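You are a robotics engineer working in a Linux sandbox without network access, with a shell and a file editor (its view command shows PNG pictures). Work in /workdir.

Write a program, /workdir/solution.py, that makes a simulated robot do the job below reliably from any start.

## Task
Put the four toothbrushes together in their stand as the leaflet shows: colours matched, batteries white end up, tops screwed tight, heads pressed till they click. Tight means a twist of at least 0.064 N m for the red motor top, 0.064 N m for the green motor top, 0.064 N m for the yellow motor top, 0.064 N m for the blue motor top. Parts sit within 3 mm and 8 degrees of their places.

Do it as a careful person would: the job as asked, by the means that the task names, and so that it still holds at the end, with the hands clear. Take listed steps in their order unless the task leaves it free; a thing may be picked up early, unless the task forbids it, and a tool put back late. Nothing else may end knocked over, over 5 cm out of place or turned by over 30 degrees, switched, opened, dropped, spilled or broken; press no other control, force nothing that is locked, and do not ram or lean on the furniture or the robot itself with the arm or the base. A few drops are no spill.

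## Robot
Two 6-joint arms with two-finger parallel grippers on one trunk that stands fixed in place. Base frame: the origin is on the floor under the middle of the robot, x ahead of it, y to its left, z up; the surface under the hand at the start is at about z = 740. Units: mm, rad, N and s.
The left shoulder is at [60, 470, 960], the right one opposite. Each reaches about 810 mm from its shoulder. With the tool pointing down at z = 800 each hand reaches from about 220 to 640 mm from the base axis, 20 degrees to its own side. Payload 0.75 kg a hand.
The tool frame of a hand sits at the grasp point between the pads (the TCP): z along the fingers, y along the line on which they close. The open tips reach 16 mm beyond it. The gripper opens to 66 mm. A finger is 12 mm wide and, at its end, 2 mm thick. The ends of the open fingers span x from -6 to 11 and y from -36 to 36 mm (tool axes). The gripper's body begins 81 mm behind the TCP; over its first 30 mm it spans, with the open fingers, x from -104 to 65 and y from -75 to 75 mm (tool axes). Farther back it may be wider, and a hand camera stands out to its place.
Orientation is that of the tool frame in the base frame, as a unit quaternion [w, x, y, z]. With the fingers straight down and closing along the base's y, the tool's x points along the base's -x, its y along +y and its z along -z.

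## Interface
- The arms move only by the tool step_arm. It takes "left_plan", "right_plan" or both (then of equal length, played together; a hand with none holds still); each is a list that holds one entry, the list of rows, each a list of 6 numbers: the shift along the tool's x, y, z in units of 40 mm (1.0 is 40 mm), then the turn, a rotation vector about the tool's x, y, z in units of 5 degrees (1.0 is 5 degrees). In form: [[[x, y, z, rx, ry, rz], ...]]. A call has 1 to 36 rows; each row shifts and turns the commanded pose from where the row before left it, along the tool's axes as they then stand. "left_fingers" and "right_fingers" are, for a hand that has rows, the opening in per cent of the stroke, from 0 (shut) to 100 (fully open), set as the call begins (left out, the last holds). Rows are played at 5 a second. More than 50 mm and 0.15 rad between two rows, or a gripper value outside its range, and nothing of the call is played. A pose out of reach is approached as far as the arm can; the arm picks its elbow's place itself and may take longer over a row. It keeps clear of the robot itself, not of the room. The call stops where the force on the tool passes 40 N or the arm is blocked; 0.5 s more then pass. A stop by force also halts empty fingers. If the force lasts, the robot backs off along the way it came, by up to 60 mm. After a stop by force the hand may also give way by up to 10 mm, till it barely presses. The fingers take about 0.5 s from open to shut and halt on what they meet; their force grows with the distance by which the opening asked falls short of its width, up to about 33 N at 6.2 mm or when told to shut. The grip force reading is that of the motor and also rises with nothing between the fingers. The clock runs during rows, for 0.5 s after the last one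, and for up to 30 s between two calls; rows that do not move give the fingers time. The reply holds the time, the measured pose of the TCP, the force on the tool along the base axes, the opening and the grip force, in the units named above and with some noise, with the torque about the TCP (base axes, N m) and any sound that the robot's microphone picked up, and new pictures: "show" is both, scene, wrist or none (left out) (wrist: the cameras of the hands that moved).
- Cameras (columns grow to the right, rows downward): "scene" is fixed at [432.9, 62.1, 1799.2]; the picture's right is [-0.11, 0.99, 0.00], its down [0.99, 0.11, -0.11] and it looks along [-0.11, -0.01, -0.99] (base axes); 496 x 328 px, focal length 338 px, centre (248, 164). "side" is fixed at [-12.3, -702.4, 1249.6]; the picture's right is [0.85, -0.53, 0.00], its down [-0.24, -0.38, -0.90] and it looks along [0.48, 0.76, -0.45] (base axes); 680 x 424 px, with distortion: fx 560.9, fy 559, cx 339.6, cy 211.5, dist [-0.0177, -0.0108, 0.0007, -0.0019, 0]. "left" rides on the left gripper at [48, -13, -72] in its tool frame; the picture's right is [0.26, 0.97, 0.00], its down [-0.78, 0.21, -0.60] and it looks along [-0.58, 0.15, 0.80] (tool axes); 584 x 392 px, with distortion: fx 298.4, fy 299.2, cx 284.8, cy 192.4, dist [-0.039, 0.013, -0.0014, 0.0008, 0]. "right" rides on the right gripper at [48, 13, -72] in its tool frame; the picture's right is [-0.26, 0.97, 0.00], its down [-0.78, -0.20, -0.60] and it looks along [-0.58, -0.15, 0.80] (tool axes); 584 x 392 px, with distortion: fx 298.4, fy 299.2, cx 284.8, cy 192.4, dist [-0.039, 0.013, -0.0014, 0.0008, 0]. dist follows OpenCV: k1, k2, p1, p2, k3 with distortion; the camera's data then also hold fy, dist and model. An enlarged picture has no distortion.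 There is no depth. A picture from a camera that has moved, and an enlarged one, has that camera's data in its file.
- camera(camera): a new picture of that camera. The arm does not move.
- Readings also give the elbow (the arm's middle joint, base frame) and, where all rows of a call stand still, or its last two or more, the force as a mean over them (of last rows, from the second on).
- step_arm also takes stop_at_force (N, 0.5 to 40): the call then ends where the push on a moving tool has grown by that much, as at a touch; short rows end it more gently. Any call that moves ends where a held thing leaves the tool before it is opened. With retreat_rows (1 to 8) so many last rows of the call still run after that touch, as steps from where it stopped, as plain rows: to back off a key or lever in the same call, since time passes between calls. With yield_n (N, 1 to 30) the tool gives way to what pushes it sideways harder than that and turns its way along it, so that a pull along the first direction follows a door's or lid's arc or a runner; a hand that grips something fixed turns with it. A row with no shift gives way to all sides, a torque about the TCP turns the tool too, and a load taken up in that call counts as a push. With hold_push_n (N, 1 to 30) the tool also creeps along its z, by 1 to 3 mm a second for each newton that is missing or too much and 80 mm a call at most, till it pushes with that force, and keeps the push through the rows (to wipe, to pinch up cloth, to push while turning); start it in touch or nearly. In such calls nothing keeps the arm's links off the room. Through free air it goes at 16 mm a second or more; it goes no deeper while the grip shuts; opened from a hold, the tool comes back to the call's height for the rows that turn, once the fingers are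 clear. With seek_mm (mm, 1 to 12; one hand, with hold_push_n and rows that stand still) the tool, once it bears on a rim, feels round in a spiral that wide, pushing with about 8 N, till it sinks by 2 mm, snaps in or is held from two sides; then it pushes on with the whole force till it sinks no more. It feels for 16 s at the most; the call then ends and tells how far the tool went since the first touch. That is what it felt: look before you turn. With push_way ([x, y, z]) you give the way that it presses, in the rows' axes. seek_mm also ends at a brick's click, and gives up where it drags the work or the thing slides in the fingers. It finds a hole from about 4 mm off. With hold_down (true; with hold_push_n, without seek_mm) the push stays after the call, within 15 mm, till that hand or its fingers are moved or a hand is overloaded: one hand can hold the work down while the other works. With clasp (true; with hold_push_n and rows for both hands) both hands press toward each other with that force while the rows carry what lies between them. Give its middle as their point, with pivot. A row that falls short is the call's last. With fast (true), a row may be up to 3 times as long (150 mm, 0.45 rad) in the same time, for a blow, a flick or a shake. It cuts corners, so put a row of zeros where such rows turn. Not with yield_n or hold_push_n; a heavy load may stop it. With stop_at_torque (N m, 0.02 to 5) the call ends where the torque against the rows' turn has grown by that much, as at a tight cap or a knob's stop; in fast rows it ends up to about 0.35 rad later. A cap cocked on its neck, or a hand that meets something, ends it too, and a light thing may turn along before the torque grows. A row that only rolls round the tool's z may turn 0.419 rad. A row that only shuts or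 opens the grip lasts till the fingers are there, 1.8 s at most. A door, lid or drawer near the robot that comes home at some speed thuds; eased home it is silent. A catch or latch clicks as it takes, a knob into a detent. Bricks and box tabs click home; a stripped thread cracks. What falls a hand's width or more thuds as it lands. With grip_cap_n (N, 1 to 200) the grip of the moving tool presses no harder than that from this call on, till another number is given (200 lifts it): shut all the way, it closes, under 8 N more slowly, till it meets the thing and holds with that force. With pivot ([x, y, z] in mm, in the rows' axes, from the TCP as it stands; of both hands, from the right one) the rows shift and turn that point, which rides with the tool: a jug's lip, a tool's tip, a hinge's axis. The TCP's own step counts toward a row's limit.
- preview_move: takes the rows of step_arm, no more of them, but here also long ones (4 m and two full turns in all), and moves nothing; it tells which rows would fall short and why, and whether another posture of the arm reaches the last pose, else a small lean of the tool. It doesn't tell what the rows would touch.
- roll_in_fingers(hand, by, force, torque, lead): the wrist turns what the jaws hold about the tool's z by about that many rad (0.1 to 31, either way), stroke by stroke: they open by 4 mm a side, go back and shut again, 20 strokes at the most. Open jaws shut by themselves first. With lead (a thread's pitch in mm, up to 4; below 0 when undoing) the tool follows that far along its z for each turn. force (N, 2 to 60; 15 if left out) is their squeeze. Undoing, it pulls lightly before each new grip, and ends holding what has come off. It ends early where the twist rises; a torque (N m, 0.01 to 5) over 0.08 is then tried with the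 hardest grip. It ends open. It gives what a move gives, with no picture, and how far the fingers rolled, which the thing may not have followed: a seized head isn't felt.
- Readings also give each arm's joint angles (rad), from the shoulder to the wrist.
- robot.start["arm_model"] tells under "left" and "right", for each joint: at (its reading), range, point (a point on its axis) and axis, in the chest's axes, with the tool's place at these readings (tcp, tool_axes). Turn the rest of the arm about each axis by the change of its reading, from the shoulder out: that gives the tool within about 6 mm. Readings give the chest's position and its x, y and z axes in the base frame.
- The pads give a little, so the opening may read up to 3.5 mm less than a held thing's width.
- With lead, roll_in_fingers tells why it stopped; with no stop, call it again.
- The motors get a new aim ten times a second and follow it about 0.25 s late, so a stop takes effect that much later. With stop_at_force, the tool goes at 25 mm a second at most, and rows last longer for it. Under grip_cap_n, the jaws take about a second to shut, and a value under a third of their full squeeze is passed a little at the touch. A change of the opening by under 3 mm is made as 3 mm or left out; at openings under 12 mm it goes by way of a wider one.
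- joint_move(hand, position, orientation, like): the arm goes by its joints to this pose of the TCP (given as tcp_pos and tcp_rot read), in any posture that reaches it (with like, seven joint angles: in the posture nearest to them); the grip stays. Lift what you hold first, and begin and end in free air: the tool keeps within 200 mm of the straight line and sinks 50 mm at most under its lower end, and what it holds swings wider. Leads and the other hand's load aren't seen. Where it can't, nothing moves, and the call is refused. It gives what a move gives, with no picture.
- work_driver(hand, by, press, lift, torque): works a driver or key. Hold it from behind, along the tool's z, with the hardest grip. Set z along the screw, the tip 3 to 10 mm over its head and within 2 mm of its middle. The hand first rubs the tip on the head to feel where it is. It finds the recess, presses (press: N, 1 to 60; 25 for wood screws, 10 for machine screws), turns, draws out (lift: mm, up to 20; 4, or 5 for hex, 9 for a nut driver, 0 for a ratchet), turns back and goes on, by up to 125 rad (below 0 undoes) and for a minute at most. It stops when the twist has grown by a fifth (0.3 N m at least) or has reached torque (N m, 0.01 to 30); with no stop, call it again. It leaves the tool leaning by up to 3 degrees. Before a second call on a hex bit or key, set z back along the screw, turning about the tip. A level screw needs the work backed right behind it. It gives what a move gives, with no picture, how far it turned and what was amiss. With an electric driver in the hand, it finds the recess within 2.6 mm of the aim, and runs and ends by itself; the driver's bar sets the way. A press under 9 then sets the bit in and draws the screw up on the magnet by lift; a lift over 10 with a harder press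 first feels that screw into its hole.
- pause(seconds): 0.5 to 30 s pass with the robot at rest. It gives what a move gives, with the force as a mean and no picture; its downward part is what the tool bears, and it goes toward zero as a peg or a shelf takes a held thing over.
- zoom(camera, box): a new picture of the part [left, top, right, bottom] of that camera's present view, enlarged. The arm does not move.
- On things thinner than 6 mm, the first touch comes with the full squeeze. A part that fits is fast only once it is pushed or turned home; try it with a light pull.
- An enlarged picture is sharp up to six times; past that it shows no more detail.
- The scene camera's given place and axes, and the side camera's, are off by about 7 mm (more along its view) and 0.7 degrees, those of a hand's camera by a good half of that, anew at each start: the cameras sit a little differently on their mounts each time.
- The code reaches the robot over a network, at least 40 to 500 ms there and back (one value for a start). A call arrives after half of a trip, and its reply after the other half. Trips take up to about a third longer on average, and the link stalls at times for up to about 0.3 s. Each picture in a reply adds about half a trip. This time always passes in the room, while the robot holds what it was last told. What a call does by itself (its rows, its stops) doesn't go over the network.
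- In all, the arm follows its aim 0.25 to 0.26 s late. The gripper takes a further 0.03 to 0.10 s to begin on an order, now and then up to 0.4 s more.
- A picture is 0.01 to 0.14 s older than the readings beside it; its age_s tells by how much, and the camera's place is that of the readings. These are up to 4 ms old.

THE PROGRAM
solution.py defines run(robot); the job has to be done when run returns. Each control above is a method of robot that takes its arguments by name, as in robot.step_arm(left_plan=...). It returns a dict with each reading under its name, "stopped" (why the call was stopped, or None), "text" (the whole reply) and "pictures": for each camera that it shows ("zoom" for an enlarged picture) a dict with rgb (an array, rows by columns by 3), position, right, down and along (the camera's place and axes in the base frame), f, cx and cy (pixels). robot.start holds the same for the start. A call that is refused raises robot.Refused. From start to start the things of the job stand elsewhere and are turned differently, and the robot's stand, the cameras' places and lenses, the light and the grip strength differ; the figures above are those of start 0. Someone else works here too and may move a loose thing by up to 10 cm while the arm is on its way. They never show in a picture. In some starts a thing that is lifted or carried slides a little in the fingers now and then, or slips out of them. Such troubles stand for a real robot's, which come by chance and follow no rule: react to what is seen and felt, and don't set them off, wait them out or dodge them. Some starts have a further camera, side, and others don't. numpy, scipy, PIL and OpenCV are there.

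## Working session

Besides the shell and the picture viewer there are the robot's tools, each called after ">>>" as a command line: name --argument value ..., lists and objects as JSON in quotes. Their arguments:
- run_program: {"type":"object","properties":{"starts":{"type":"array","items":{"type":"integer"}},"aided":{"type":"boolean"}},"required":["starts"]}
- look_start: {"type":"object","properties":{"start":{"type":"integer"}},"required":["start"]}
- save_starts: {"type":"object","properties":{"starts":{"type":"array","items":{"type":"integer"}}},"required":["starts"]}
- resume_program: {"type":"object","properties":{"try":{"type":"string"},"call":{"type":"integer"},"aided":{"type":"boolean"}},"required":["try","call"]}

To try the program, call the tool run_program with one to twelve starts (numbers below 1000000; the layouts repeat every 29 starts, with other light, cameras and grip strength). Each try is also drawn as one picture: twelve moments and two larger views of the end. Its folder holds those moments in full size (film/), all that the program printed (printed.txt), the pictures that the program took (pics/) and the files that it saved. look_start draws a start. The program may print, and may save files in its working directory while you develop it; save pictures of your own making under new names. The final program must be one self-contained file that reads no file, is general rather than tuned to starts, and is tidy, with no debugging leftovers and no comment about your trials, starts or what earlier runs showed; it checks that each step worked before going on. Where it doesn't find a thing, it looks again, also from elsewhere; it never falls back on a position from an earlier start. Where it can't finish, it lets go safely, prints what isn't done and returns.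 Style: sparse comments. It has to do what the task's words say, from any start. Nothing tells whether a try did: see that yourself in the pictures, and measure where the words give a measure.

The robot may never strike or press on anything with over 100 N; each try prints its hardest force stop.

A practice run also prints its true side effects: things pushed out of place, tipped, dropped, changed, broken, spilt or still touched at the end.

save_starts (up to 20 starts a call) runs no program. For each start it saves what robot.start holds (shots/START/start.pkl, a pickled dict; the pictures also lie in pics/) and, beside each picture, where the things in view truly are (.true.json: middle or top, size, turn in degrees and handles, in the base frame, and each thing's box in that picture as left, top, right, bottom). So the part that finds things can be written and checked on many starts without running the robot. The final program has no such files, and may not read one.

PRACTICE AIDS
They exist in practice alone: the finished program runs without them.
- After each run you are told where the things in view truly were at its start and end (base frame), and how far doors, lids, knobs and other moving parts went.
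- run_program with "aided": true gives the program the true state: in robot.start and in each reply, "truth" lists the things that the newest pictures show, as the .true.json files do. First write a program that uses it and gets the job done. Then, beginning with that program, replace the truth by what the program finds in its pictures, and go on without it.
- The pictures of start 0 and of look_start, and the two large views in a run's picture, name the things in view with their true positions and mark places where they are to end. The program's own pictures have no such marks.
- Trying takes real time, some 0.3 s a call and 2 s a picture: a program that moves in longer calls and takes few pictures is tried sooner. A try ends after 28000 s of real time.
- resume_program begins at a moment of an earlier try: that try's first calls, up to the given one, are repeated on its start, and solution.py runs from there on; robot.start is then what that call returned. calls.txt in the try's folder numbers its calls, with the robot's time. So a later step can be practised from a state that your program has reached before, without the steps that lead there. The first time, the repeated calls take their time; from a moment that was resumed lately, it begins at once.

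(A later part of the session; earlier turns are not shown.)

```bash
cd /workdir && wc -l src/* && ls dev tmp | head -100
```

```text
   122 src/10_geometry.py
   174 src/20_vision.py
   217 src/30_parts.py
   126 src/35_stand.py
    34 src/38_hand.py
   328 src/40_arm.py
    83 src/45_eyes.py
   181 src/50_finding.py
   235 src/55_plans.py
   315 src/60_handling.py
   288 src/70_job.py
  2103 total
dev:
__pycache__
ba.py
e1.py
e2.py
e3.py
e4.py
e5.py
e6.py
e7.py
e8.py
e9.py
err.py
exp.py
foot.py
fv.py
hs.py
kfit.py
kin.py
lag.py
lag2.py
log.py
names.py
one.py
p1.py
replay.py
shape.py
sol.py
stat.py
stiff.py
util.py
vis0.py

tmp:
a.py
a0.png
a1.png
a1.py
a10.png
a11.png
a12.png
a2.png
a3.png
a4.png
a5.png
a7.png
a9.png
b.py
b0.png
b10.png
b11.png
b12.png
b3.png
b4.png
b5.png
b7.png
b9.png
c16_rtop_t82_0.png
c16_rtop_t82_2.png
c18_rring_t180_0.png
c18_rring_t180_2.png
c20_gring_t51_0.png
c20_gring_t51_2.png
c20_gtop_t83_3.png
c20_gtop_t83_4.png
c21_rtop_t105_0.png
c21_rtop_t105_1.png
c21_yring_t90_2.png
c21_yring_t90_4.png
c22_rtop_t103_0.png
c22_rtop_t103_1.png
c25_yring_t90_0.png
c25_yring_t90_2.png
c2_yring_t180_0.png
c2_yring_t180_2.png
c8_rring_t90_0.png
c8_rring_t90_2.png
cal.pkl
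cups.py
d1.py
d2.py
d3.py
e1.py
e2.py
e3.py
ed.py
f1.py
found1.pkl
found10.pkl
found14.pkl
found16.pkl
found18.pkl
found2.pkl
found20.pkl
found21.pkl
found22.pkl
found25.pkl
found7.pkl
found8.pkl
h0.png
```

```bash
cd /workdir && cat src/20_vision* src/30_parts*
```

```text
# ---------------------------------------------------------------- pictures

# hue, half width of the hue band, least saturation
HUES = {'red': (1, 12, 0.5), 'green': (132, 28, 0.36), 'blue': (222, 17, 0.42),
        'yellow': (48, 9, 0.52), 'purple': (270, 26, 0.3), 'cyan': (196, 22, 0.2),
        'towel': (44, 8, 0.6), 'shirt': (188, 28, 0.4)}
TINTS = {'red': (1, -0.8, -0.2), 'green': (-0.8, 1, -0.2), 'blue': (-0.7, -0.3, 1),
         'yellow': (0, 1, -1), 'purple': (0, -1, 1), 'cyan': (-1.5, 0.5, 1),
         'light': (0, 0.2, 0.8), 'dark': (-0.4, -0.4, -0.2)}


def shade(rgb, name):
    """A measure that is higher on things of this colour than on their usual backgrounds."""
    if name == 'vivid':
        return 1 - rgb.min(-1) / (rgb.max(-1) + 0.03)
    return np.log(np.maximum(rgb, 0) + 0.04) @ np.float32(TINTS[name])


class View:
    """An undistorted picture, the pose of its camera and maps of the colours in it."""

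    def __init__(self, picture, gains):
        rgb = picture['rgb']
        self.f = picture['f']
        self.centre = np.array([picture['cx'], picture['cy']]) - 0.5
        self.size = np.array(rgb.shape[1::-1])
        if 'dist' in picture:
            ideal = np.array([[self.f, 0, self.centre[0]], [0, self.f, self.centre[1]], [0, 0, 1]])
            real = ideal.copy()
            real[1, 1] = picture['fy']
            grid = cv2.initUndistortRectifyMap(real, np.array(picture['dist'], float), None, ideal,
                                               rgb.shape[1::-1], cv2.CV_32FC1)
            rgb = cv2.remap(rgb, *grid, cv2.INTER_CUBIC, borderMode=cv2.BORDER_REPLICATE)
        self.rgb = cv2.GaussianBlur(rgb.astype(np.float32), (0, 0), 0.7) * np.float32(gains / 255)
        self.T = self.given = camera_pose(picture)
        self.gains, self.doubt = gains, 2.25 * np.eye(3)
        self.hidden = np.zeros(rgb.shape[:2], np.uint8)
        self.maps, self.slip, self.share = {}, np.zeros(3), 0

    @property
    def eye(self):
        return self.T[:3, 3]

    def balance(self, grey):
        self.gains = self.gains * grey.mean() / grey
        self.rgb, self.maps = self.rgb * np.float32(grey.mean() / grey), {}

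    def map(self, name):
        if name not in self.maps:
            hue, sat, val = cv2.split(cv2.cvtColor(self.rgb, cv2.COLOR_RGB2HSV))
            if name == 'light':
                m = ramp(sat, 0.24, 0.14) * ramp(val, 0.18, 0.28)
            else:
                middle, width, least = HUES[name]
                off = np.abs((hue - middle + 180) % 360 - 180)
                m = (ramp(off, width + 2.5, width - 2.5) * ramp(sat, least - 0.07, least + 0.07)
                     * ramp(val, 0.11, 0.16))
            self.maps[name] = m.astype(np.float32)
        return self.maps[name]

    def depth(self, X):
        return (X - self.eye) @ self.T[:3, 2]

    def project(self, X):
        v = (X - self.eye) @ self.T[:3, :3]
        return np.clip(v[..., :2] / np.maximum(v[..., 2:], 1) * self.f + self.centre, -9999, 9999)

    def cast(self, uv, z):
        """The points at height z that these pixels show."""
        ray = np.insert((np.asarray(uv) - self.centre) / self.f, 2, 1, -1) @ self.T[:3, :3].T
        return self.eye + ray * (z - self.eye[2]) / np.minimum(ray[..., 2:], -1e-3)

    def frames(self, uv, margin):
        return ((uv > margin) & (uv < self.size - 1 - margin)).all(-1)

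    def shows(self, uv, margin=3):
        return self.frames(uv, margin) & (self.at(self.hidden, uv) == 0)

    def at(self, image, uv):
        x, y = np.moveaxis(np.clip(uv + 0.5, 0, self.size - 1).astype(int), -1, 0)
        return image[y, x]

    def paint(self, mask, X, grow=0):
        """Fill the convex outline of the points X in a mask."""
        X = X[self.depth(X) > 4]
        if len(X) > 2:
            hull = cv2.convexHull(np.round(self.project(X) * 8).astype(np.int32))
            cv2.fillConvexPoly(mask, hull, 1, shift=3)
            if grow:
                cv2.polylines(mask, [hull], True, 1, int(2 * grow + 1), shift=3)


def camera_pose(picture):
    U, _, V = np.linalg.svd(np.array([picture['right'], picture['down'], picture['along']]).T)
    return pose(U @ V, picture['position'])


def sample(image, uv):
    return cv2.remap(image, uv.astype(np.float32), None, cv2.INTER_LINEAR,
                     borderMode=cv2.BORDER_REPLICATE)


class Edges:
    """Points on a model's edges: place, direction of the edge, the way out, the map inside."""

    def __init__(self, pieces):
        pieces = [(X, t, out, np.full(len(X), name, 'U8')) for X, t, out, name in pieces]
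        self.X, self.along, self.out, self.name = (
            np.concatenate([np.broadcast_to(p[k], p[0].shape) if k < 3 else p[k] for p in pieces])
            for k in range(4))

    def keep(self, chosen):
        self.X, self.along = self.X[chosen], self.along[chosen]
        self.out, self.name = self.out[chosen], self.name[chosen]
        return self

    def normals(self, eye):
        m = unit(np.cross(self.along, self.X - eye))
        return m * np.where(dot(m, self.out) < 0, -1, 1)[:, None]

    def search(self, view, reach, about):
        """Seek each edge within reach pixels. Gives the offsets of those that were found, their
        change with a twist of the model, and the number that should have been seen."""
        self.keep(view.shows(view.project(self.X), 4) & (view.depth(self.X) > 20))
        if not len(self.X):
            return np.zeros(0), np.zeros((0, 6)), 0
        uv, m = view.project(self.X), self.normals(view.eye)
        n = m @ view.T[:3, :2]
        scale = view.f / view.depth(self.X) / norm(n)
        n = unit(n)
        deep = int(np.clip(1.5 * scale.mean(), 3, 10))
        t = np.arange(-int(reach) - deep, int(reach) + 4.0)
        lines = uv[:, None] + t[:, None] * n[:, None]
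        beside = n[:, None, ::-1] * [1.5, -1.5]
        C = sum(sample(view.rgb, lines + k * beside) for k in (-1, 0, 1)) / 3
        F = np.zeros(lines.shape[:2], np.float32)
        for name in set(self.name):
            F[self.name == name] = shade(C[self.name == name], name)
        inside = np.mean([F[:, deep - k:-3 - k] for k in range(2, deep + 1)], 0)
        step = np.sqrt(norm(C[:, deep + 1:-2] - C[:, deep - 1:-4]))
        step *= ramp(inside - F[:, deep + 2:-1] / 2 - F[:, deep + 3:] / 2, 0.04, 0.25)
        t = t[deep:-3]
        offset = t[np.argmax(step * np.exp(-0.3 * (t / reach) ** 2), 1)]
        for _ in range(2):
            across = offset[:, None] + np.arange(-2.5, 2.6, 0.5)
            C = sample(view.rgb, uv[:, None] + across[..., None] * n[:, None])
            inner, outer = C[:, :1], C[:, -1:]
            share = dot(C - outer, inner - outer) / (dot(inner - outer, inner - outer) + 1e-9)
            offset = offset + np.clip(np.clip(share, 0, 1).sum(1) / 2 - 2.75, -1, 1)
        found = (step.max(1) > 0.15) & view.shows(uv + offset[:, None] * n, 4)
        J = np.c_[m, np.cross(self.X - about, m)] * scale[:, None]
        return offset[found], J[found], len(uv)


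def circle(centre, radius, axes=np.eye(3), count=24):
    a = (np.arange(count) + 0.5) * 2 * np.pi / count
    out = np.outer(np.cos(a), axes[:, 0]) + np.outer(np.sin(a), axes[:, 1])
    return centre + radius * out, np.cross(axes[:, 2], out), out


def rectangle(T, x0, x1, y0, y1, z, spacing):
    sides = []
    corners = np.array([[x0, y0, z], [x1, y0, z], [x1, y1, z], [x0, y1, z]], float)
    for a, b in zip(corners, np.roll(corners, -1, 0)):
        t = np.linspace(0, 1, int(norm(b - a) / spacing) + 3)[1:-1, None]
        along = unit(b - a)
        sides.append((apply(T, a + t * (b - a)), T[:3, :3] @ along, T[:3, :3] @ np.cross(along, UP)))
    return sides


def robust(offset, spread):
    return (1 + (offset / spread) ** 2) ** -2.0


# ---------------------------------------------------------------- parts

class Solid:
    """A body of revolution about z: rows of height, radius and the colour up to the next row."""

    def __init__(self, rows, T=np.eye(4), bore=None):
        self.s, self.r = np.array([row[:2] for row in rows], float).T
        self.colours = [row[2] for row in rows[:-1]]
        self.T, self.bore = T, bore

    def distance(self, T, X):
        """Roughly the signed distance from the surface, where T is the pose of the whole part."""
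        L = apply(inv(T @ self.T), X)
        s, r = L[..., 2], np.hypot(L[..., 0], L[..., 1])
        d = np.inf
        for s0, s1, r0, r1 in zip(self.s, self.s[1:], self.r, self.r[1:]):
            if s1 > s0:
                a, b = r - np.interp(s, (s0, s1), (r0, r1)), np.maximum(s0 - s, s - s1)
                d = np.minimum(d, np.hypot(np.maximum(a, 0), np.maximum(b, 0))
                               + np.minimum(np.maximum(a, b), 0))
        return d

    def slices(self, T):
        T = T @ self.T
        rims = [circle(apply(T, [0, 0, s]), r, T[:3, :3], 16)[0] for s, r in zip(self.s, self.r)]
        return [np.vstack(pair) for pair in zip(rims, rims[1:])]

    def balls(self):
        s = np.linspace(self.s[0], self.s[-1], int((self.s[-1] - self.s[0]) / 6) + 3)[1:-1]
        r = np.minimum(np.interp(s, self.s, self.r), np.minimum(s - self.s[0], self.s[-1] - s))
        rims = [circle(self.s[k] * UP, self.r[k] - 1, count=8)[0] for k in (0, -1)]
        return np.c_[apply(self.T, np.vstack([np.outer(s, UP), *rims])), np.r_[r, np.ones(16)]]

    def surface(self):
        out = circle(0, 1, count=8)[0]
        count = int((self.s[-1] - self.s[0]) / 9) + 2
        rings = [(s, np.interp(s, self.s, self.r), out, self.colours[np.searchsorted(self.s, s) - 1])
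                 for s in self.s[0] + (np.arange(count) + 0.5) / count * (self.s[-1] - self.s[0])]
        if self.r[-1] < 9:
            rings += [(self.s[k], 0.7 * self.r[k], 0 * out + way, self.colours[k]) for k, way in ((0, -UP), (-1, UP))]
        X, normals, names = map(np.concatenate, zip(*[(s * UP + r * out, n, [c] * 8) for s, r, n, c in rings if c]))
        return apply(self.T, X), normals @ self.T[:3, :3].T, names

    def outline(self, T, eye, colour, spacing):
        """The edges that are seen from the eye: outer outline, borders of colours, bore."""
        T = T @ self.T
        p, a = T[:3, 3], T[:3, 2]
        h = (eye - p) @ a
        e1 = unit(eye - p - h * a + 1e-6)
        e2, rho = np.cross(a, e1), (eye - p) @ e1
        axes = np.c_[e1, e2, a]
        names = [colour if c == 'own' else c for c in self.colours]
        normals = unit(np.c_[np.diff(self.s), -np.diff(self.r)])
        normals = np.vstack([[0, -1], normals, [0, 1]])
        names = [names[0]] + names + [names[-1]]
        outer, inner = [], []
        for k, (s, r) in enumerate(zip(self.s, self.r)):
            X, along, out = circle(p + s * a, r, axes, int(2 * np.pi * r / spacing) + 6)
            (r0, s0), (r1, s1) = normals[k:k + 2]
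            below = r0 * (rho * out @ e1 - r) + s0 * (h - s) > 0
            above = r1 * (rho * out @ e1 - r) + s1 * (h - s) > 0
            way = out * (r0 + r1) + a * (s0 + s1)
            for shown, name in ((below & ~above, names[k]), (above & ~below, names[k + 1])):
                outer.append((X[shown], along[shown], way[shown], name))
            for name, other, sign in ((names[k], names[k + 1], 1), (names[k + 1], names[k], -1)):
                if name in HUES and other == 'light':
                    front = dot(out, unit(eye - X)) > 0.15
                    inner.append((X[front], along[front], sign * a, name))
            if k + 1 < len(self.s) and r1 > 0.5:
                t = np.linspace(0, 1, int((self.s[k + 1] - s) / spacing) + 3)[1:-1, None]
                ss, rr = s + t * (self.s[k + 1] - s), r + t * (self.r[k + 1] - r)
                c = (r - s1 * (h - s) / r1) / rho
                for sign in (1, -1) if abs(c) < 1 else ():
                    out = c * e1 + sign * np.sqrt(1 - c * c) * e2
                    outer.append((p + ss * a + rr * out, r1 * a - s1 * out, r1 * out + s1 * a,
                                  names[k + 1]))
        for s, r, sign in self.bore or ():
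            if sign * (h - s) > 0.3 * rho:
                inner.append((*circle(p + s * a, r, axes, 16), 'dark'))
        return outer, inner


DISC = pose(rot_y(-np.pi / 2), (0, 0, 62))
SHAPES = {
    'handle': [Solid([(0, 12.87, 'own'), (70, 12.87, 'own'), (70, 10, 'own'), (80, 9.8)],
                     bore=[(80, 8.15, 1)])],
    'battery': [Solid([(0, 7, 'own'), (40.6, 7.08, 'light'), (40.7, 7.27, 'light'), (49, 7.27)])],
    'top': [Solid([(0, 12.95, 'own'), (4, 13.15, 'light'), (10, 13.3, 'light'), (16.8, 13.2, 'own'),
                   (18, 12.95, 'own'), (40, 12.95, 'own'), (56.2, 9.4, 'own'), (56.2, 2, ''), (80, 2)])],
    'ring': [Solid([(0, 8.4, 'own'), (8.8, 8.4)], bore=[(0, 2.6, -1), (8.8, 2.6, 1)])],
    'head': [Solid([(0, 7, 'light'), (19.5, 7.05, 'light'), (44, 3.7, 'light'), (57, 3.6)]),
             Solid([(-3.4, 6.65, 'light'), (3, 6.6, 'cyan'), (3.1, 6.05, 'cyan'), (10, 6.05)], DISC)]}
LENGTH = {'handle': 80, 'battery': 50, 'top': 80, 'ring': 8.8, 'head': 69}
WIDTH = {'handle': 25.8, 'battery': 14.2, 'top': 26, 'ring': 16.8, 'head': 14.1}
# heights on a brush: where a part's foot enters, where the part is let go and where it ends
ENTRY = {'handle': 28, 'battery': 80, 'top': 80, 'ring': 150, 'head': 150}
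RELEASE = {'handle': 0, 'battery': 56, 'top': 76, 'ring': 131, 'head': 135.3}
SEAT = {'handle': 0, 'battery': 38, 'top': 70, 'ring': 126.4, 'head': 135.3}
PITCH = 2.0
TABLE, MAT, DECK, FLOOR = 740.0, 750.0, 786.0, 758.0


class Part:
    """A loose part. Its z runs from its foot upward as assembled; bristles point along -x."""

    def __init__(self, kind, colour, T):
        self.kind, self.colour, self.T = kind, colour, T
        self.solids, self.length = SHAPES[kind], LENGTH[kind]
        self.covered = -np.inf

    def __str__(self):
        return self.kind if self.kind in ('battery', 'head') else f'{self.colour} {self.kind}'

    @property
    def axis(self):
        return self.T[:3, 2]

    @property
    def middle(self):
        return self.point(self.length / 2)

    def point(self, s):
        return self.T[:3, 3] + s * self.T[:3, 2]

    def distance(self, X):
        return np.min([solid.distance(self.T, X) for solid in self.solids], 0)

    def balls(self, T):
        return placed(T, np.vstack([solid.balls() for solid in self.solids]))

    def hull(self):
        return np.vstack([X for solid in self.solids for X in solid.slices(self.T)])

    def surface(self):
        """Points on the surface in the part's own axes, their normals and their colours."""
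        X, normals, names = map(np.concatenate, zip(*[solid.surface() for solid in self.solids]))
        return X, normals, np.where(names == 'own', self.colour, names)

    def paint(self, view, mask, grow=0):
        for solid in self.solids:
            for X in solid.slices(self.T):
                view.paint(mask, X, grow)

    def edges(self, view):
        spacing = max(1.2, 3 * view.depth(self.middle) / view.f)
        outlines = [s.outline(self.T, view.eye, self.colour, spacing) for s in self.solids]
        outer = [piece for o in outlines for piece in o[0]]
        edges = Edges(outer + [piece for o in outlines for piece in o[1]])
        beside = edges.X + 0.4 * edges.normals(view.eye)
        ray = unit(beside - view.eye)
        run = np.linspace(-1, 1, 41) * np.abs(np.linspace(-1, 1, 41)) * self.length
        hit = self.distance(beside[:, None] + run[:, None] * ray[:, None]) < 0
        is_outer = np.arange(len(beside)) < sum(len(piece[0]) for piece in outer)
        covered = np.where(is_outer, hit.any(1), hit[:, run < -3].any(1))
        spaced = np.diff(np.cumsum(norm(np.cross(edges.along, ray)) + 0.1) // 1, prepend=0) > 0
        return edges.keep(spaced & ~covered & (edges.name != '') & (edges.X[:, 2] > self.covered))


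class Brush(Part):
    """What stands in one hole of the stand so far."""

    def __init__(self, colour, foot):
        self.kind, self.colour, self.T, self.foot = 'brush', colour, pose(p=foot), foot
        self.solids, self.length, self.covered = [], 0, DECK + 1
        self.kinds, self.slack, self.newcomer, self.clicked = [], 0, None, False

    def add(self, kind):
        lift = pose(p=SEAT[kind] * UP)
        for solid in map(copy, SHAPES[kind]):
            solid.T = lift @ solid.T
            self.solids.append(solid)
        self.length = max(self.length, SEAT[kind] + LENGTH[kind])
        self.kinds.append(kind)
        self.slack = 2 * (kind == 'top')


def fit_part(part, views, prior, reaches=(4, 2.5, 1.5, 0.8, 0.5), others=(), focus=None, blind=0):
    """Move a part onto its outlines in the views; prior is the information about its present pose.
    Outlines may swell a little, far ones do not tell the range of the point at the height focus, and
    each of several views may slip by its doubt. Gives the share of the edges that are in place."""
    start, masks = part.T, [np.zeros_like(view.hidden) for view in views]
    for view, mask in zip(views, masks):
        for other in others:
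            nearer = norm(other.middle - view.eye) < norm(part.middle - view.eye)
            if other is not part and (nearer or other.colour == part.colour):
                other.paint(view, mask, 2)
    sights = [part.point(part.length / 2 if focus is None else focus) - view.eye for view in views]
    errors = np.zeros((len(views), 5))
    for reach in reaches:
        T, about = part.T, part.middle
        H, g = prior.copy(), prior @ twist(T, start, about)
        counts, sums = [], []
        for view, mask, sight, error in zip(views, masks, sights, errors):
            scale = view.f / max(view.depth(about), 25)
            pixels = np.clip(reach * scale, 2, 40)
            part.T = shifted(T, error[:3] + error[4] * unit(sight))
            edges = part.edges(view)
            edges.keep(view.at(mask, view.project(edges.X)) == 0)
            offset, J, count = edges.search(view, pixels, about)
            J = np.c_[J, J[:, :3], norm(J[:, :3]), J[:, :3] @ unit(sight)]
            left = offset - J[:, 9] * error[3]
            weight = robust(left, pixels / 2) * 2
            Hv, gv = J.T @ (J * weight[:, None]), J.T @ (weight * (left + J[:, 6:] @ error))
            spread = block_diag(view.doubt * (len(views) > 1) + 1e-8 * np.eye(3), 0.04 ** 2,
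                                max((norm(sight) / 130) ** 3, blind) ** 2)
            slack = np.linalg.inv(Hv[6:, 6:] + np.linalg.inv(spread))
            H, g = H + Hv[:6, :6] - Hv[:6, 6:] @ slack @ Hv[6:, :6], g + gv[:6] - Hv[:6, 6:] @ slack @ gv[6:]
            sums.append((slack, Hv[6:, :6], gv[6:]))
            counts.append(((np.abs(left) < max(1.2, 0.5 * scale)).sum(), count))
        step = np.linalg.solve(H, g)
        part.T, errors = twisted(T, step, about), [slack @ (gv - Hv @ step) for slack, Hv, gv in sums]
    for view, error, (agree, expected) in zip(views, errors, counts):
        view.slip, view.share = error[:3], agree / (expected + 6)
    agree, expected = np.sum(counts, 0)
    return agree / (expected + 6)
```

```bash
cd /workdir && cat src/10_geometry* src/35_stand* src/38_hand* src/45_eyes* src/50_finding*
```

```text
"""Assemble four toothbrushes in their stand with two soft arms and their cameras.

The stand serves as the calibration target for arms and cameras. Parts are found by colour and
measured by fitting their outlines. Lengths are in mm; poses are 4x4 matrices in the base frame.
"""
from collections import namedtuple
from copy import copy
from itertools import product

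import cv2
import numpy as np
from scipy.ndimage import distance_transform_edt
from scipy.linalg import block_diag
from scipy.spatial.transform import Rotation

cv2.setNumThreads(1)
EX, EY, UP = np.eye(3)
DEG = np.pi / 180


class Trouble(Exception):
    """A step did not work out."""


# ---------------------------------------------------------------- geometry

def rot(a, i, j):
    R = np.zeros(np.shape(a) + (3, 3))
    R[..., 3 - i - j, 3 - i - j] = 1
    R[..., i, i] = R[..., j, j] = np.cos(a)
    R[..., j, i] = np.sin(a)
    R[..., i, j] = -R[..., j, i]
    return R


def rot_x(a):
    return rot(a, 1, 2)


def rot_y(a):
    return rot(a, 2, 0)


def rot_z(a):
    return rot(a, 0, 1)


def exp_rot(v):
    return cv2.Rodrigues(np.array(v, float))[0]


def log_rot(R):
    return Rotation.from_matrix(R).as_rotvec()


def norm(v):
    return np.linalg.norm(v, axis=-1)


def unit(v):
    v = np.asarray(v, float)
    return v / (norm(v)[..., None] + 1e-12)


def dot(a, b):
    return (a * b).sum(-1)


def pose(R=np.eye(3), p=(0, 0, 0)):
    T = np.zeros(np.broadcast_shapes(R.shape[:-2], np.shape(p)[:-1]) + (4, 4))
    T[..., :3, :3], T[..., :3, 3], T[..., 3, 3] = R, p, 1
    return T


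inv = np.linalg.inv


def apply(T, X):
    """Points in the axes of one pose, or of each of many."""
    X = np.asarray(X)
    return X @ np.swapaxes(T[..., :3, :3], -1, -2) + (T[..., None, :3, 3] if X.ndim > 1 else T[..., :3, 3])


def placed(T, balls):
    return np.c_[apply(T, balls[:, :3]), balls[:, 3]]


def shifted(T, d):
    return pose(T[..., :3, :3], T[..., :3, 3] + d)


def twisted(T, d, about):
    """T shifted by d[:3] and turned by d[3:] about a point, in base axes."""
    R = exp_rot(d[3:])
    return pose(R @ T[:3, :3], about + d[:3] + R @ (T[:3, 3] - about))


def twist(A, B, about):
    """The motion about a point that takes A to B; the inverse of twisted."""
    return np.r_[apply(B @ inv(A), about) - about, log_rot(B[:3, :3] @ A[:3, :3].T)]


def turn_onto(a, b):
    """The smallest rotation that takes direction a to direction b."""
    axis = np.cross(a, b)
    if norm(axis) < 1e-9:
        axis = np.cross(a, [0.6, 0.64, 0.48])
    return exp_rot(unit(axis) * np.arccos(np.clip(a @ b, -1, 1)))


def angle(a, b):
    return np.arccos(np.clip(unit(a) @ unit(b), -1, 1))


def certainty(sigmas, axes=np.eye(3)):
    """Information matrix of a pose with these spreads (mm, degrees) along and about the axes."""
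    B = np.kron(np.eye(2), axes)
    return B @ np.diag(np.multiply(sigmas, [1, 1, 1, DEG, DEG, DEG]) ** -2.0) @ B.T


def ramp(x, lo, hi):
    return np.clip((x - lo) / (hi - lo), 0, 1)


# ---------------------------------------------------------------- stand and mat

PLACES = 62.0 * np.array([-1.5, -0.5, 0.5, 1.5])
COLOURS = ('blue', 'yellow', 'green', 'red')
LABELS = unit([[-0.6, -0.2, 0.8], [0.55, 0.25, -0.8], [-0.6, 0.8, -0.2], [0.8, -0.4, -0.4]])


class Stand:
    """The stand on its mat. Its x points from the labels to the holes."""

    def __init__(self, T):
        self.T, self.colours = T, list(COLOURS)

    def hole(self, colour, z=DECK):
        return apply(self.T, [8, PLACES[self.colours.index(colour)], z])

    def ground(self, X):
        L = apply(inv(self.T), X)
        x, y = np.abs(L[..., 0]), np.abs(L[..., 1])
        return np.select([(x < 40) & (y < 125), (x < 120) & (y < 325)], [DECK, MAT], TABLE)

    def distance(self, X):
        """The distance from the table, the mat, the cups on it and the stand."""
        x, y, z = np.moveaxis(apply(inv(self.T), X), -1, 0)
        cups = np.hypot(x + 30, np.abs(np.abs(y) - 205) - 30) - 10.5
        d = z - TABLE
        for side, top in ((np.maximum(np.abs(x) - 120, np.abs(y) - 325), MAT), (cups, MAT + 8),
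                          (np.maximum(np.abs(x) - 40, np.abs(y) - 125), DECK)):
            d = np.minimum(d, np.where(z < top, np.maximum(side, z - top), np.hypot(np.maximum(side, 0), z - top)))
        return d

    def patches(self):
        """Points in the stand's own axes by the colour that they have."""
        out = {c: np.array([[-26 + dx, y + dy, DECK] for dx in (-4, 4) for dy in (-14, 0, 14)])
               for c, y in zip(self.colours, PLACES)}
        out['light'] = np.array([[x, y, DECK] for x in (-26, 0, 32) for y in (-120, -62, 0, 62, 120)])
        return out

    def edges(self, view):
        pieces = [(*side, 'light') for side in rectangle(self.T, -40, 40, -125, 125, DECK, 4)]
        for colour, y in zip(self.colours, PLACES):
            label = rectangle(self.T, -34, -18, y - 20, y + 20, DECK + 0.5, 4)
            pieces += [(*side, 'vivid') for side in label]
            pieces.append((*circle(self.hole(colour), 13.65), 'dark'))
        for X, along, out in rectangle(self.T, -119.8, 119.8, -324.6, 324.6, MAT, 6):
            if (view.eye - X[0]) @ out < -20:
                pieces.append((X, along, out, 'dark'))
        return Edges(pieces)

    def paint(self, view, mask, grow=0):
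        view.paint(mask, apply(self.T, [[x, y, DECK] for x in (-35, -17) for y in (-115, 115)]), grow)

    def grey(self, view):
        uv = view.project(apply(self.T, self.patches()['light']))
        return np.median(view.at(view.rgb, uv[view.shows(uv)]), 0)


def find_stand(view):
    """The stand as a fixed camera sees it, or None. Corrects that camera's colours and pose."""
    stand, best = Stand(np.eye(4)), 0.4
    tone = np.log(view.rgb + 0.03)
    spots = np.mgrid[250:650:4, -300:300:4, 0:1].reshape(3, -1).T
    uv = view.project(spots + DECK * UP)
    spots = spots[view.shows(uv) & (shade(view.at(view.rgb, uv), 'vivid') < 0.35)]
    for yaw in np.arange(-45, 46, 3) * DEG if len(spots) else ():
        *labels, deck = (view.at(tone, view.project(spots[:, None] + X @ rot_z(yaw).T))
                         for X in stand.patches().values())
        tints = (np.mean(labels, 2) - deck.mean(1)) @ LABELS.T
        score = np.minimum(tints.max(0), 0.3).sum(1) - deck.std(1).sum(1) - np.std(labels, 2).mean((0, 2))
        if score.max() > best:
            best, found = score.max(), (yaw, spots[score.argmax()], tints[:, score.argmax()].argmax(1))
    if best == 0.4 or len(set(found[2])) < 4:
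        return None
    stand.T, stand.colours = pose(rot_z(found[0]), found[1]), [COLOURS[k] for k in found[2]]
    view.balance(stand.grey(view))
    given = view.T
    if not locate(view, stand, certainty([10, 10, 10, 1, 1, 3]), 3):
        return None
    seen_at = apply(given @ inv(view.T), apply(stand.T, [[0, -100, DECK], [0, 100, DECK]]))
    dx, dy, _ = seen_at[1] - seen_at[0]
    T = pose(rot_z(np.arctan2(-dx, dy)), seen_at.mean(0) * [1, 1, 0])
    view.T, stand.T = T @ inv(stand.T) @ view.T, T
    return stand


def aim_roughly(view, stand):
    """Turn the camera by up to some degrees, so that the stand's colours fall into place."""
    span = 0.19 * view.f
    shifts = np.mgrid[-span:span:57j, -span:span:57j].reshape(2, -1, 1).T[0][:, None]
    tone = np.log(view.rgb + 0.03)
    maps = {name: ramp(tone @ np.float32(tint), 0.15, 0.4) for name, tint in zip(COLOURS, LABELS)}
    maps['light'] = view.map('light')
    maps = {name: cv2.GaussianBlur(m, (0, 0), span / 28) for name, m in maps.items()}
    given, best = view.T, (-1,)
    for roll in np.arange(-8, 9, 2) * DEG:
        view.T = given @ pose(rot_z(roll))
        score = sum(view.at(maps[name], view.project(apply(stand.T, X)) + shifts).sum(1)
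                    for name, X in stand.patches().items())
        if score.max() > best[0]:
            best = (score.max(), view.T, shifts[score.argmax(), 0])
    view.T = best[1]
    X = apply(stand.T, np.vstack(list(stand.patches().values())))
    X = X[view.shows(view.project(X) + best[2])]
    if len(X) > 3:
        rays = unit(np.insert((view.project(X) + best[2] - view.centre) / view.f, 2, 1, -1))
        view.T = pose(Rotation.align_vectors(unit(X - view.eye), rays)[0].as_matrix(), view.eye)


def locate(view, stand, prior, reach):
    """Move the camera so that stand and mat fit its picture, from reach pixels off at most. Gives
    what the edges alone tell of a further twist (information, gradient), or None."""
    start = view.T
    for pixels in np.geomspace(max(reach, 2), 1.5, 3 + int(np.log2(max(reach, 2)))):
        offset, J, count = stand.edges(view).search(view, max(pixels, 2), view.eye)
        pull, step = prior @ twist(view.T, start, view.eye), np.zeros(6)
        for _ in range(3):
            weight = robust(offset + J @ step, pixels / 2.5) * 2
            H, g = J.T @ (J * weight[:, None]), -J.T @ (weight * offset)
            step = np.linalg.solve(H + prior, g + pull)
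        view.T = twisted(view.T, step, view.eye)
    if (np.abs(offset + J @ step) < 0.6).sum() < max(60, 0.45 * count):
        view.T = start
        return None
    return H, g - H @ step


# ---------------------------------------------------------------- the hand's shape

# rows of z, half width, thickness, and how far the inner face stands back
FINGER = np.array([(16.5, 6.2, 2.2, 0), (-32, 22, 21, 8), (-48, 28, 24, 9), (-74, 23, 24, 12)])


def finger_corners(opening, side):
    return np.array([[1 + way * x, side * (opening / 2 + y), z] for z, half, thick, back in FINGER
                     for x, y in ((half - 0.85 * back, back), (half - 0.3 * back, thick)) for way in (-1, 1)])


def finger_balls():
    balls, z = [], 15.3
    while z > -70:
        half, thick = (np.interp(-z, -FINGER[:, 0], FINGER[:, k]) for k in (1, 2))
        r = 0.55 * thick
        balls += [(1 + x, 0.57 * thick, z, r) for x in np.linspace(-1, 1, 3) * (half - 0.85 * r)]
        z -= 1.2 * r + 1.5
    return np.array(balls)


FINGER_BALLS = finger_balls()
BODY_BALLS = np.array([(x, y, -85, 17) for x in (-13, 13) for y in np.linspace(-61, 61, 9)]
                      + [(x, y, z, 19) for x, z in ((-93, -109), (-71, -120)) for y in (-9, 9)]
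                      + [(-40, 0, -120, 16)] + [(0, 0, z, 31) for z in range(-110, -201, -18)])


def hand_balls(opening, sign):
    """The hand as balls in the tool's axes: rows of x, y, z and radius."""
    finger = FINGER_BALLS + [0, opening / 2, 0, 0]
    camera = [(52, 14 * sign, -82, 13), (34, 12 * sign, -88, 8)]
    return np.vstack([finger, finger * [1, -1, 1, 1], camera, BODY_BALLS])


# ---------------------------------------------------------------- looking

class Eyes:
    """Takes pictures and finds out from where they were taken."""

    def __init__(self, link, arms):
        self.link, self.arms, self.stand = link, arms, None
        self.gains = {name: np.ones(3) for name in link.readings['pictures']}
        self.lenses = {arm: View(link.readings['pictures'][arm.side], np.ones(3)) for arm in arms}

    def fixed_views(self, name):
        """Enlarged views of the table from a fixed camera. The first call also finds the stand."""
        picture = self.link.call('camera', camera=name)['pictures'][name]
        whole = View(picture, self.gains[name])
        middle = self.enlarge(name, whole, np.array([[x, y, MAT] for x in (300, 560) for y in (-220, 320)]))
        stand = find_stand(middle)
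        if stand is None:
            raise Trouble(f'the {name} camera does not show the stand')
        self.stand, self.gains[name] = self.stand or stand, middle.gains
        whole = View(picture, middle.gains)
        whole.T = self.stand.T @ inv(stand.T) @ middle.T @ inv(middle.given) @ whole.given
        tiles = [apply(self.stand.T, [[x + i, y + j, MAT + 20] for i in (-125, 125) for j in (-160, 160)])
                 for x, y in ((-80, -300), (-80, 0), (-80, 300), (130, -300), (130, 300))]
        return [self.enlarge(name, whole, tile) for tile in tiles]

    def plain_view(self, arm, picture):
        """A hand camera's picture at the pose that the calibration gives, with the fingers masked."""
        view = View(picture, self.gains[arm.side])
        for hand in self.arms:
            hand.refresh()
        view.T = arm.T @ arm.camera @ inv(arm.read_pose() @ arm.mount) @ view.given
        for hand, side in product(self.arms, (-1, 1)):
            if hand is arm or side * unit(view.eye - hand.T[:3, 3]) @ hand.T[:3, 1] > -0.3:
                view.paint(view.hidden, apply(hand.T, finger_corners(hand.reading('gripper_width'), side)))
        grow = np.ones((int(view.f / (60 if len(arm.sightings) > 5 else 10)) | 1,) * 2, np.uint8)
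        dark = cv2.dilate((view.rgb.max(2) < 0.2).astype(np.uint8), np.ones((5, 5), np.uint8))
        view.hidden = cv2.dilate(view.hidden, grow) & dark | cv2.erode(view.hidden, grow)
        return view

    def hand_view(self, arm, picture, parts):
        """The same, placed by the stand where that is in sight, which also improves the calibration."""
        view, J = self.plain_view(arm, picture), arm.camera_at(arm.read)[1]
        doubt = J @ arm.spread @ J.T + np.linalg.inv(SLACK)
        blur = np.sqrt(np.trace(doubt[3:, 3:]))
        fingers = view.hidden.copy()
        for part in parts:
            part.paint(view, view.hidden, 2)
        if blur > 0.6 * DEG:
            aim_roughly(view, self.stand)
            doubt = np.linalg.inv(certainty([15, 15, 15, 4, 4, 4]))
        found = locate(view, self.stand, np.linalg.inv(doubt * 4), view.f * min(0.033, 8 * blur))
        if found:
            if not arm.sightings:
                view.balance(self.stand.grey(view))
                self.gains[arm.side] = view.gains
            arm.learn(arm.read, view.T, *found)
            arm.correct((view.T @ inv(arm.camera) - arm.T)[:3, 3])
        else:
            view.T = arm.T @ arm.camera
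        view.doubt = arm.doubt = (0.5 if found else 4) * np.eye(3)
        view.hidden = fingers
        return view

    def zoom(self, name, view, X):
        """The part of a view that shows the points X, enlarged six times at the most."""
        uv = view.project(X)
        half = view.size / 2 * np.clip((np.ptp(uv, axis=0) / view.size).max(), 1 / 6, 1)
        middle = np.clip((uv.min(0) + uv.max(0)) / 2, half, view.size - half)
        box = [int(round(x)) for x in np.r_[middle - half, middle + half]]
        return self.link.call('zoom', camera=name, box=box)['pictures']['zoom']

    def enlarge(self, name, view, X):
        close = View(self.zoom(name, view, X), self.gains[name])
        close.T = view.T @ inv(view.given) @ close.given
        return close

    def close_up(self, arm, X):
        lens = self.lenses[arm]
        lens.T = arm.T @ arm.camera
        shown = lens.frames(lens.project(X), -20)
        return self.plain_view(arm, self.zoom(arm.side, lens, X[shown] if shown.any() else X))


# ---------------------------------------------------------------- finding things

def grid(x, y, spacing):
    return np.mgrid[x[0]:x[1]:spacing, y[0]:y[1]:spacing, 0:1].reshape(3, -1).T


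def around(point, radius, spacing):
    return grid(*(point[:2, None] + [-radius, radius]), spacing)


class Evidence:
    """The colours that some views show beside the things that are known."""

    def __init__(self, views, known=()):
        self.views, self.free, self.layers = views, [], {}
        for view in views:
            mask = view.hidden.copy()
            for thing in known:
                thing.paint(view, mask, 1)
            self.free.append(np.float32(mask == 0))

    def share(self, name, middles, offsets, normals=None):
        """For each middle, the share of the points around it that are seen in a colour."""
        total = np.zeros((len(middles), 2))
        for k, view in enumerate(self.views):
            inside = np.flatnonzero(view.frames(view.project(middles), -view.f * norm(offsets).max() / 300))
            if (k, name) not in self.layers:
                self.layers[k, name] = cv2.merge([self.free[k] * view.map(name), self.free[k]])
            for chunk in np.array_split(inside, len(inside) // 20000 + 1) if len(inside) else ():
                v = (np.float32((middles[chunk] - view.eye) @ view.T[:3, :3])[:, None]
                     + np.float32(offsets @ view.T[:3, :3]))
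                uv = v[..., :2] * (view.f / np.maximum(v[..., 2:], 1)) + view.centre
                seen = cv2.remap(self.layers[k, name], np.float32(uv), None, cv2.INTER_NEAREST)
                weight = np.ones(seen.shape[:2]) if normals is None else 2 * ramp(
                    unit(view.eye - middles[chunk]) @ normals.T, 0.1, 0.4)
                total[chunk] += (weight[:, None] @ seen)[:, 0] / len(offsets)
        return total[:, 0] / (total[:, 1] + 0.15 * np.sqrt(len(self.views)) + len(self.views) / 30)


class Leaflet:
    """The leaflet that leans back behind the mat; its pose is that of its lower edge."""
    HALF, BACK, HIGH = 210, 145, 262

    def __init__(self, views, stand):
        evidence, best = Evidence(views, [stand]), -1
        spots = apply(stand.T, grid((125, 300), (-250, 250), 5)) + (TABLE + 5) * UP
        slope = unit([self.BACK, 0, self.HIGH])
        for yaw in np.arange(-20, 21, 4) * DEG:
            R = stand.T[:3, :3] @ rot_z(yaw)
            inner, outer = (np.array([y * EY + d * slope for y in np.linspace(-190, 190, 7)] + [
                side * (self.HALF - d) * EY + t * slope for side in (-1, 1) for t in (20, 60, 110, 170)]) @ R.T
                for d in (6, -12))
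            score = evidence.share('light', spots, inner) - evidence.share('light', spots, outer)
            if score.max() > best:
                best, self.T = score.max(), pose(R, spots[score.argmax()])

    def distance(self, X):
        L = apply(inv(self.T), X)
        return np.max([L @ unit([-self.HIGH, 0, self.BACK]), np.abs(L[..., 1]) - self.HALF,
                       L[..., 2] - self.HIGH, -L[..., 0]], 0) - 4

    def paint(self, view, mask, grow=0):
        if apply(inv(self.T), view.eye) @ [-self.HIGH, 0, self.BACK] < 0:
            view.paint(mask, apply(self.T, [[t * self.BACK, y * self.HALF, t * self.HIGH]
                                            for t in (0, 1) for y in (-1, 1)]), grow)


def cloth_outline(view):
    """The patches in the colours of the towel and the shirt that are too large to be parts."""
    mask = np.uint8(cv2.blur(view.map('towel') + view.map('shirt'), (7, 7)) > 0.4) & (view.hidden == 0)
    outline = np.zeros_like(mask)
    for contour in cv2.findContours(mask, cv2.RETR_EXTERNAL, cv2.CHAIN_APPROX_SIMPLE)[0]:
        scale = view.f / view.depth(view.cast(contour.mean((0, 1)), MAT + 30))
        if cv2.contourArea(contour) > 1500 * scale ** 2:
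            patch = cv2.drawContours(np.zeros_like(mask), [contour], 0, 1, -1)
            cut = not view.shows(contour[:, 0] + np.array([[[4, 4]], [[-4, -4]]]), 0).all()
            if distance_transform_edt(patch).max() > (20 if cut else 30) * scale:
                outline |= cv2.dilate(patch, np.ones((5, 5), np.uint8))
    return outline


class Cloths:
    """The space that the towel and the shirt take up, carved from their outlines."""
    CELL, CORNER, SIZE = 8, np.array([150, -700, TABLE + 4]), (88, 184, 24)

    def __init__(self, views):
        X = self.CORNER + self.CELL * np.moveaxis(np.indices(self.SIZE), 0, -1)
        shown, seen, towel = np.zeros((3,) + self.SIZE)
        for view in views:
            uv, outline = view.project(X), cloth_outline(view)
            visible = view.shows(uv)
            shown, seen = shown + visible * view.at(outline, uv), seen + visible
            towel += visible * view.at(view.map('towel') - view.map('shirt'), uv)
            view.hidden |= outline
        solid = np.cumprod((shown > 0.6 * seen) & (X[..., 2] < TABLE + np.where(towel > 0, 105, 40)), 2)
        solid[-1, -1, -1] = 1
        self.field = self.CELL * distance_transform_edt(1 - solid)

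    def distance(self, X):
        cells = np.clip(np.round((X - self.CORNER) / self.CELL), 0, np.subtract(self.SIZE, 1)).astype(int)
        return self.field[cells[..., 0], cells[..., 1], cells[..., 2]]


def rests(kind):
    """The ways in which a part can rest, and how likely each is."""
    yaws = rot_z(np.arange(0, 360, 15) * DEG)
    lying = yaws @ rot_y(np.pi / 2)
    ways = {'head': [(yaws[::2], 1)] + [(lying[::2] @ rot_z(a * DEG), 0.6) for a in (0, 110, 250)],
            'ring': [(yaws[:1], 1), (lying[:12:2], 0.85), (yaws[::2] @ rot_y(50 * DEG), 0.8)],
            'top': [(yaws[:1], 1), (lying, 1)]}.get(kind, [(yaws[:1], 1), (lying, 1), ([DOWN], 0.7)])
    return [(R, odds) for group, odds in ways for R in group]


def guesses(part, evidence, spots, stand):
    """Poses of rest at the spots that explain the colours in the views, the best first."""
    X, normals, names = part.surface()
    found, likely, hull = [], {}, part.hull()
    spots = spots + np.outer(stand.ground(spots), UP)
    for R, odds in rests(part.kind):
        low, high = (hull @ R[2]).min(), (hull @ R[2]).max()
        # the lower flank of a standing part mirrors the table
        true_colour = (X @ R[2] > low + 0.4 * (high - low)) | (names == 'light') | (high - low < 40)
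        key = X[true_colour & (names == part.colour)].mean(0)
        height = key @ R[2] - low
        level = round(height / 4)
        if level not in likely:
            out = np.vstack([circle(0, 1, count=4)[0], [UP] if height < 20 else np.zeros((0, 3))])
            score = evidence.share(part.colour, spots + height * UP, 4 * out, out)
            best = np.argsort(-score)[:300]
            likely[level] = spots[best[score[best] > 0.1]]
        middles, score = likely[level] + height * UP, 1
        for name in set(names):
            own = true_colour & (names == name)
            share = evidence.share(name, middles, (X[own] - key) @ R.T, normals[own] @ R.T)
            score = score * share ** (1 if name == part.colour else 0.5)
        found += [(odds * score[k], odds, pose(R, middles[k] - R @ key)) for k in np.argsort(-score)[:25]]
    return sorted(found, key=lambda guess: -guess[0])


def resting(part, shift, lift):
    """What is known of a part that rests somewhere near its present pose."""
    lean = 0.3 if abs(part.axis[2]) > 0.99 else 8
    return certainty([shift, shift, lift, lean, lean, 15])


def search(kind, colour, views, spots, stand, others, known=()):
    """The part that the views show best at one of the spots, or None."""
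    evidence = Evidence(views, [stand, *others, *known])
    best, tried = (None, 0.1), []
    for score, odds, T in guesses(Part(kind, colour, np.eye(4)), evidence, spots, stand):
        part = Part(kind, colour, T)
        if len(tried) == (6 if kind != 'ring' else 10) or np.sqrt(score * odds) < best[1]:
            break
        if any(norm(part.middle - p) < 12 and part.axis @ a > 0.85 for p, a in tried):
            continue
        tried.append((part.middle, part.axis))
        sharp = [view.f / norm(view.eye - part.middle) * view.shows(view.project(part.hull())).mean() ** 2
                 for view in views]
        clear = [views[k] for k in np.argsort(sharp)[::-1][:4] if sharp[k] > 0.1]
        share = fit_part(part, clear, resting(part, 5, 2), (5, 3, 2, 1.2), others) if clear else 0
        if np.sqrt(score * odds) * share > best[1]:
            best = (part, np.sqrt(score * odds) * share)
    return best[0]


def slides(arm, views, others):
    """Poses between the fingers that explain the colours in the views, the best first."""
    part, evidence, found = arm.held, Evidence(views, others), []
    X, normals, names = part.surface()
    X, pad = X - part.length / 2 * UP, apply(arm.T, 9 * UP)
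    for tip in np.arange(-96, 97, 12) * DEG:
        R = arm.T[:3, :3] @ rot_y(tip) @ arm.hold[:3, :3]
        reach = np.array([WIDTH[part.kind] / 2 + 3, part.length / 2 + 6])
        steps = grid(*np.c_[-reach, reach], 2.5)
        middles = pad + steps[:, :2] @ [np.cross(arm.T[:3, 1], R[:, 2]), R[:, 2]]
        score = np.prod([evidence.share(name, middles, X[names == name] @ R.T, normals[names == name] @ R.T)
                         for name in set(names)], 0)
        found += [(score[k], pose(R, middles[k] - part.length / 2 * R[:, 2])) for k in np.argsort(-score)[[0, 6]]]
    return [T for _, T in sorted(found, key=lambda guess: -guess[0])[:8]]
```

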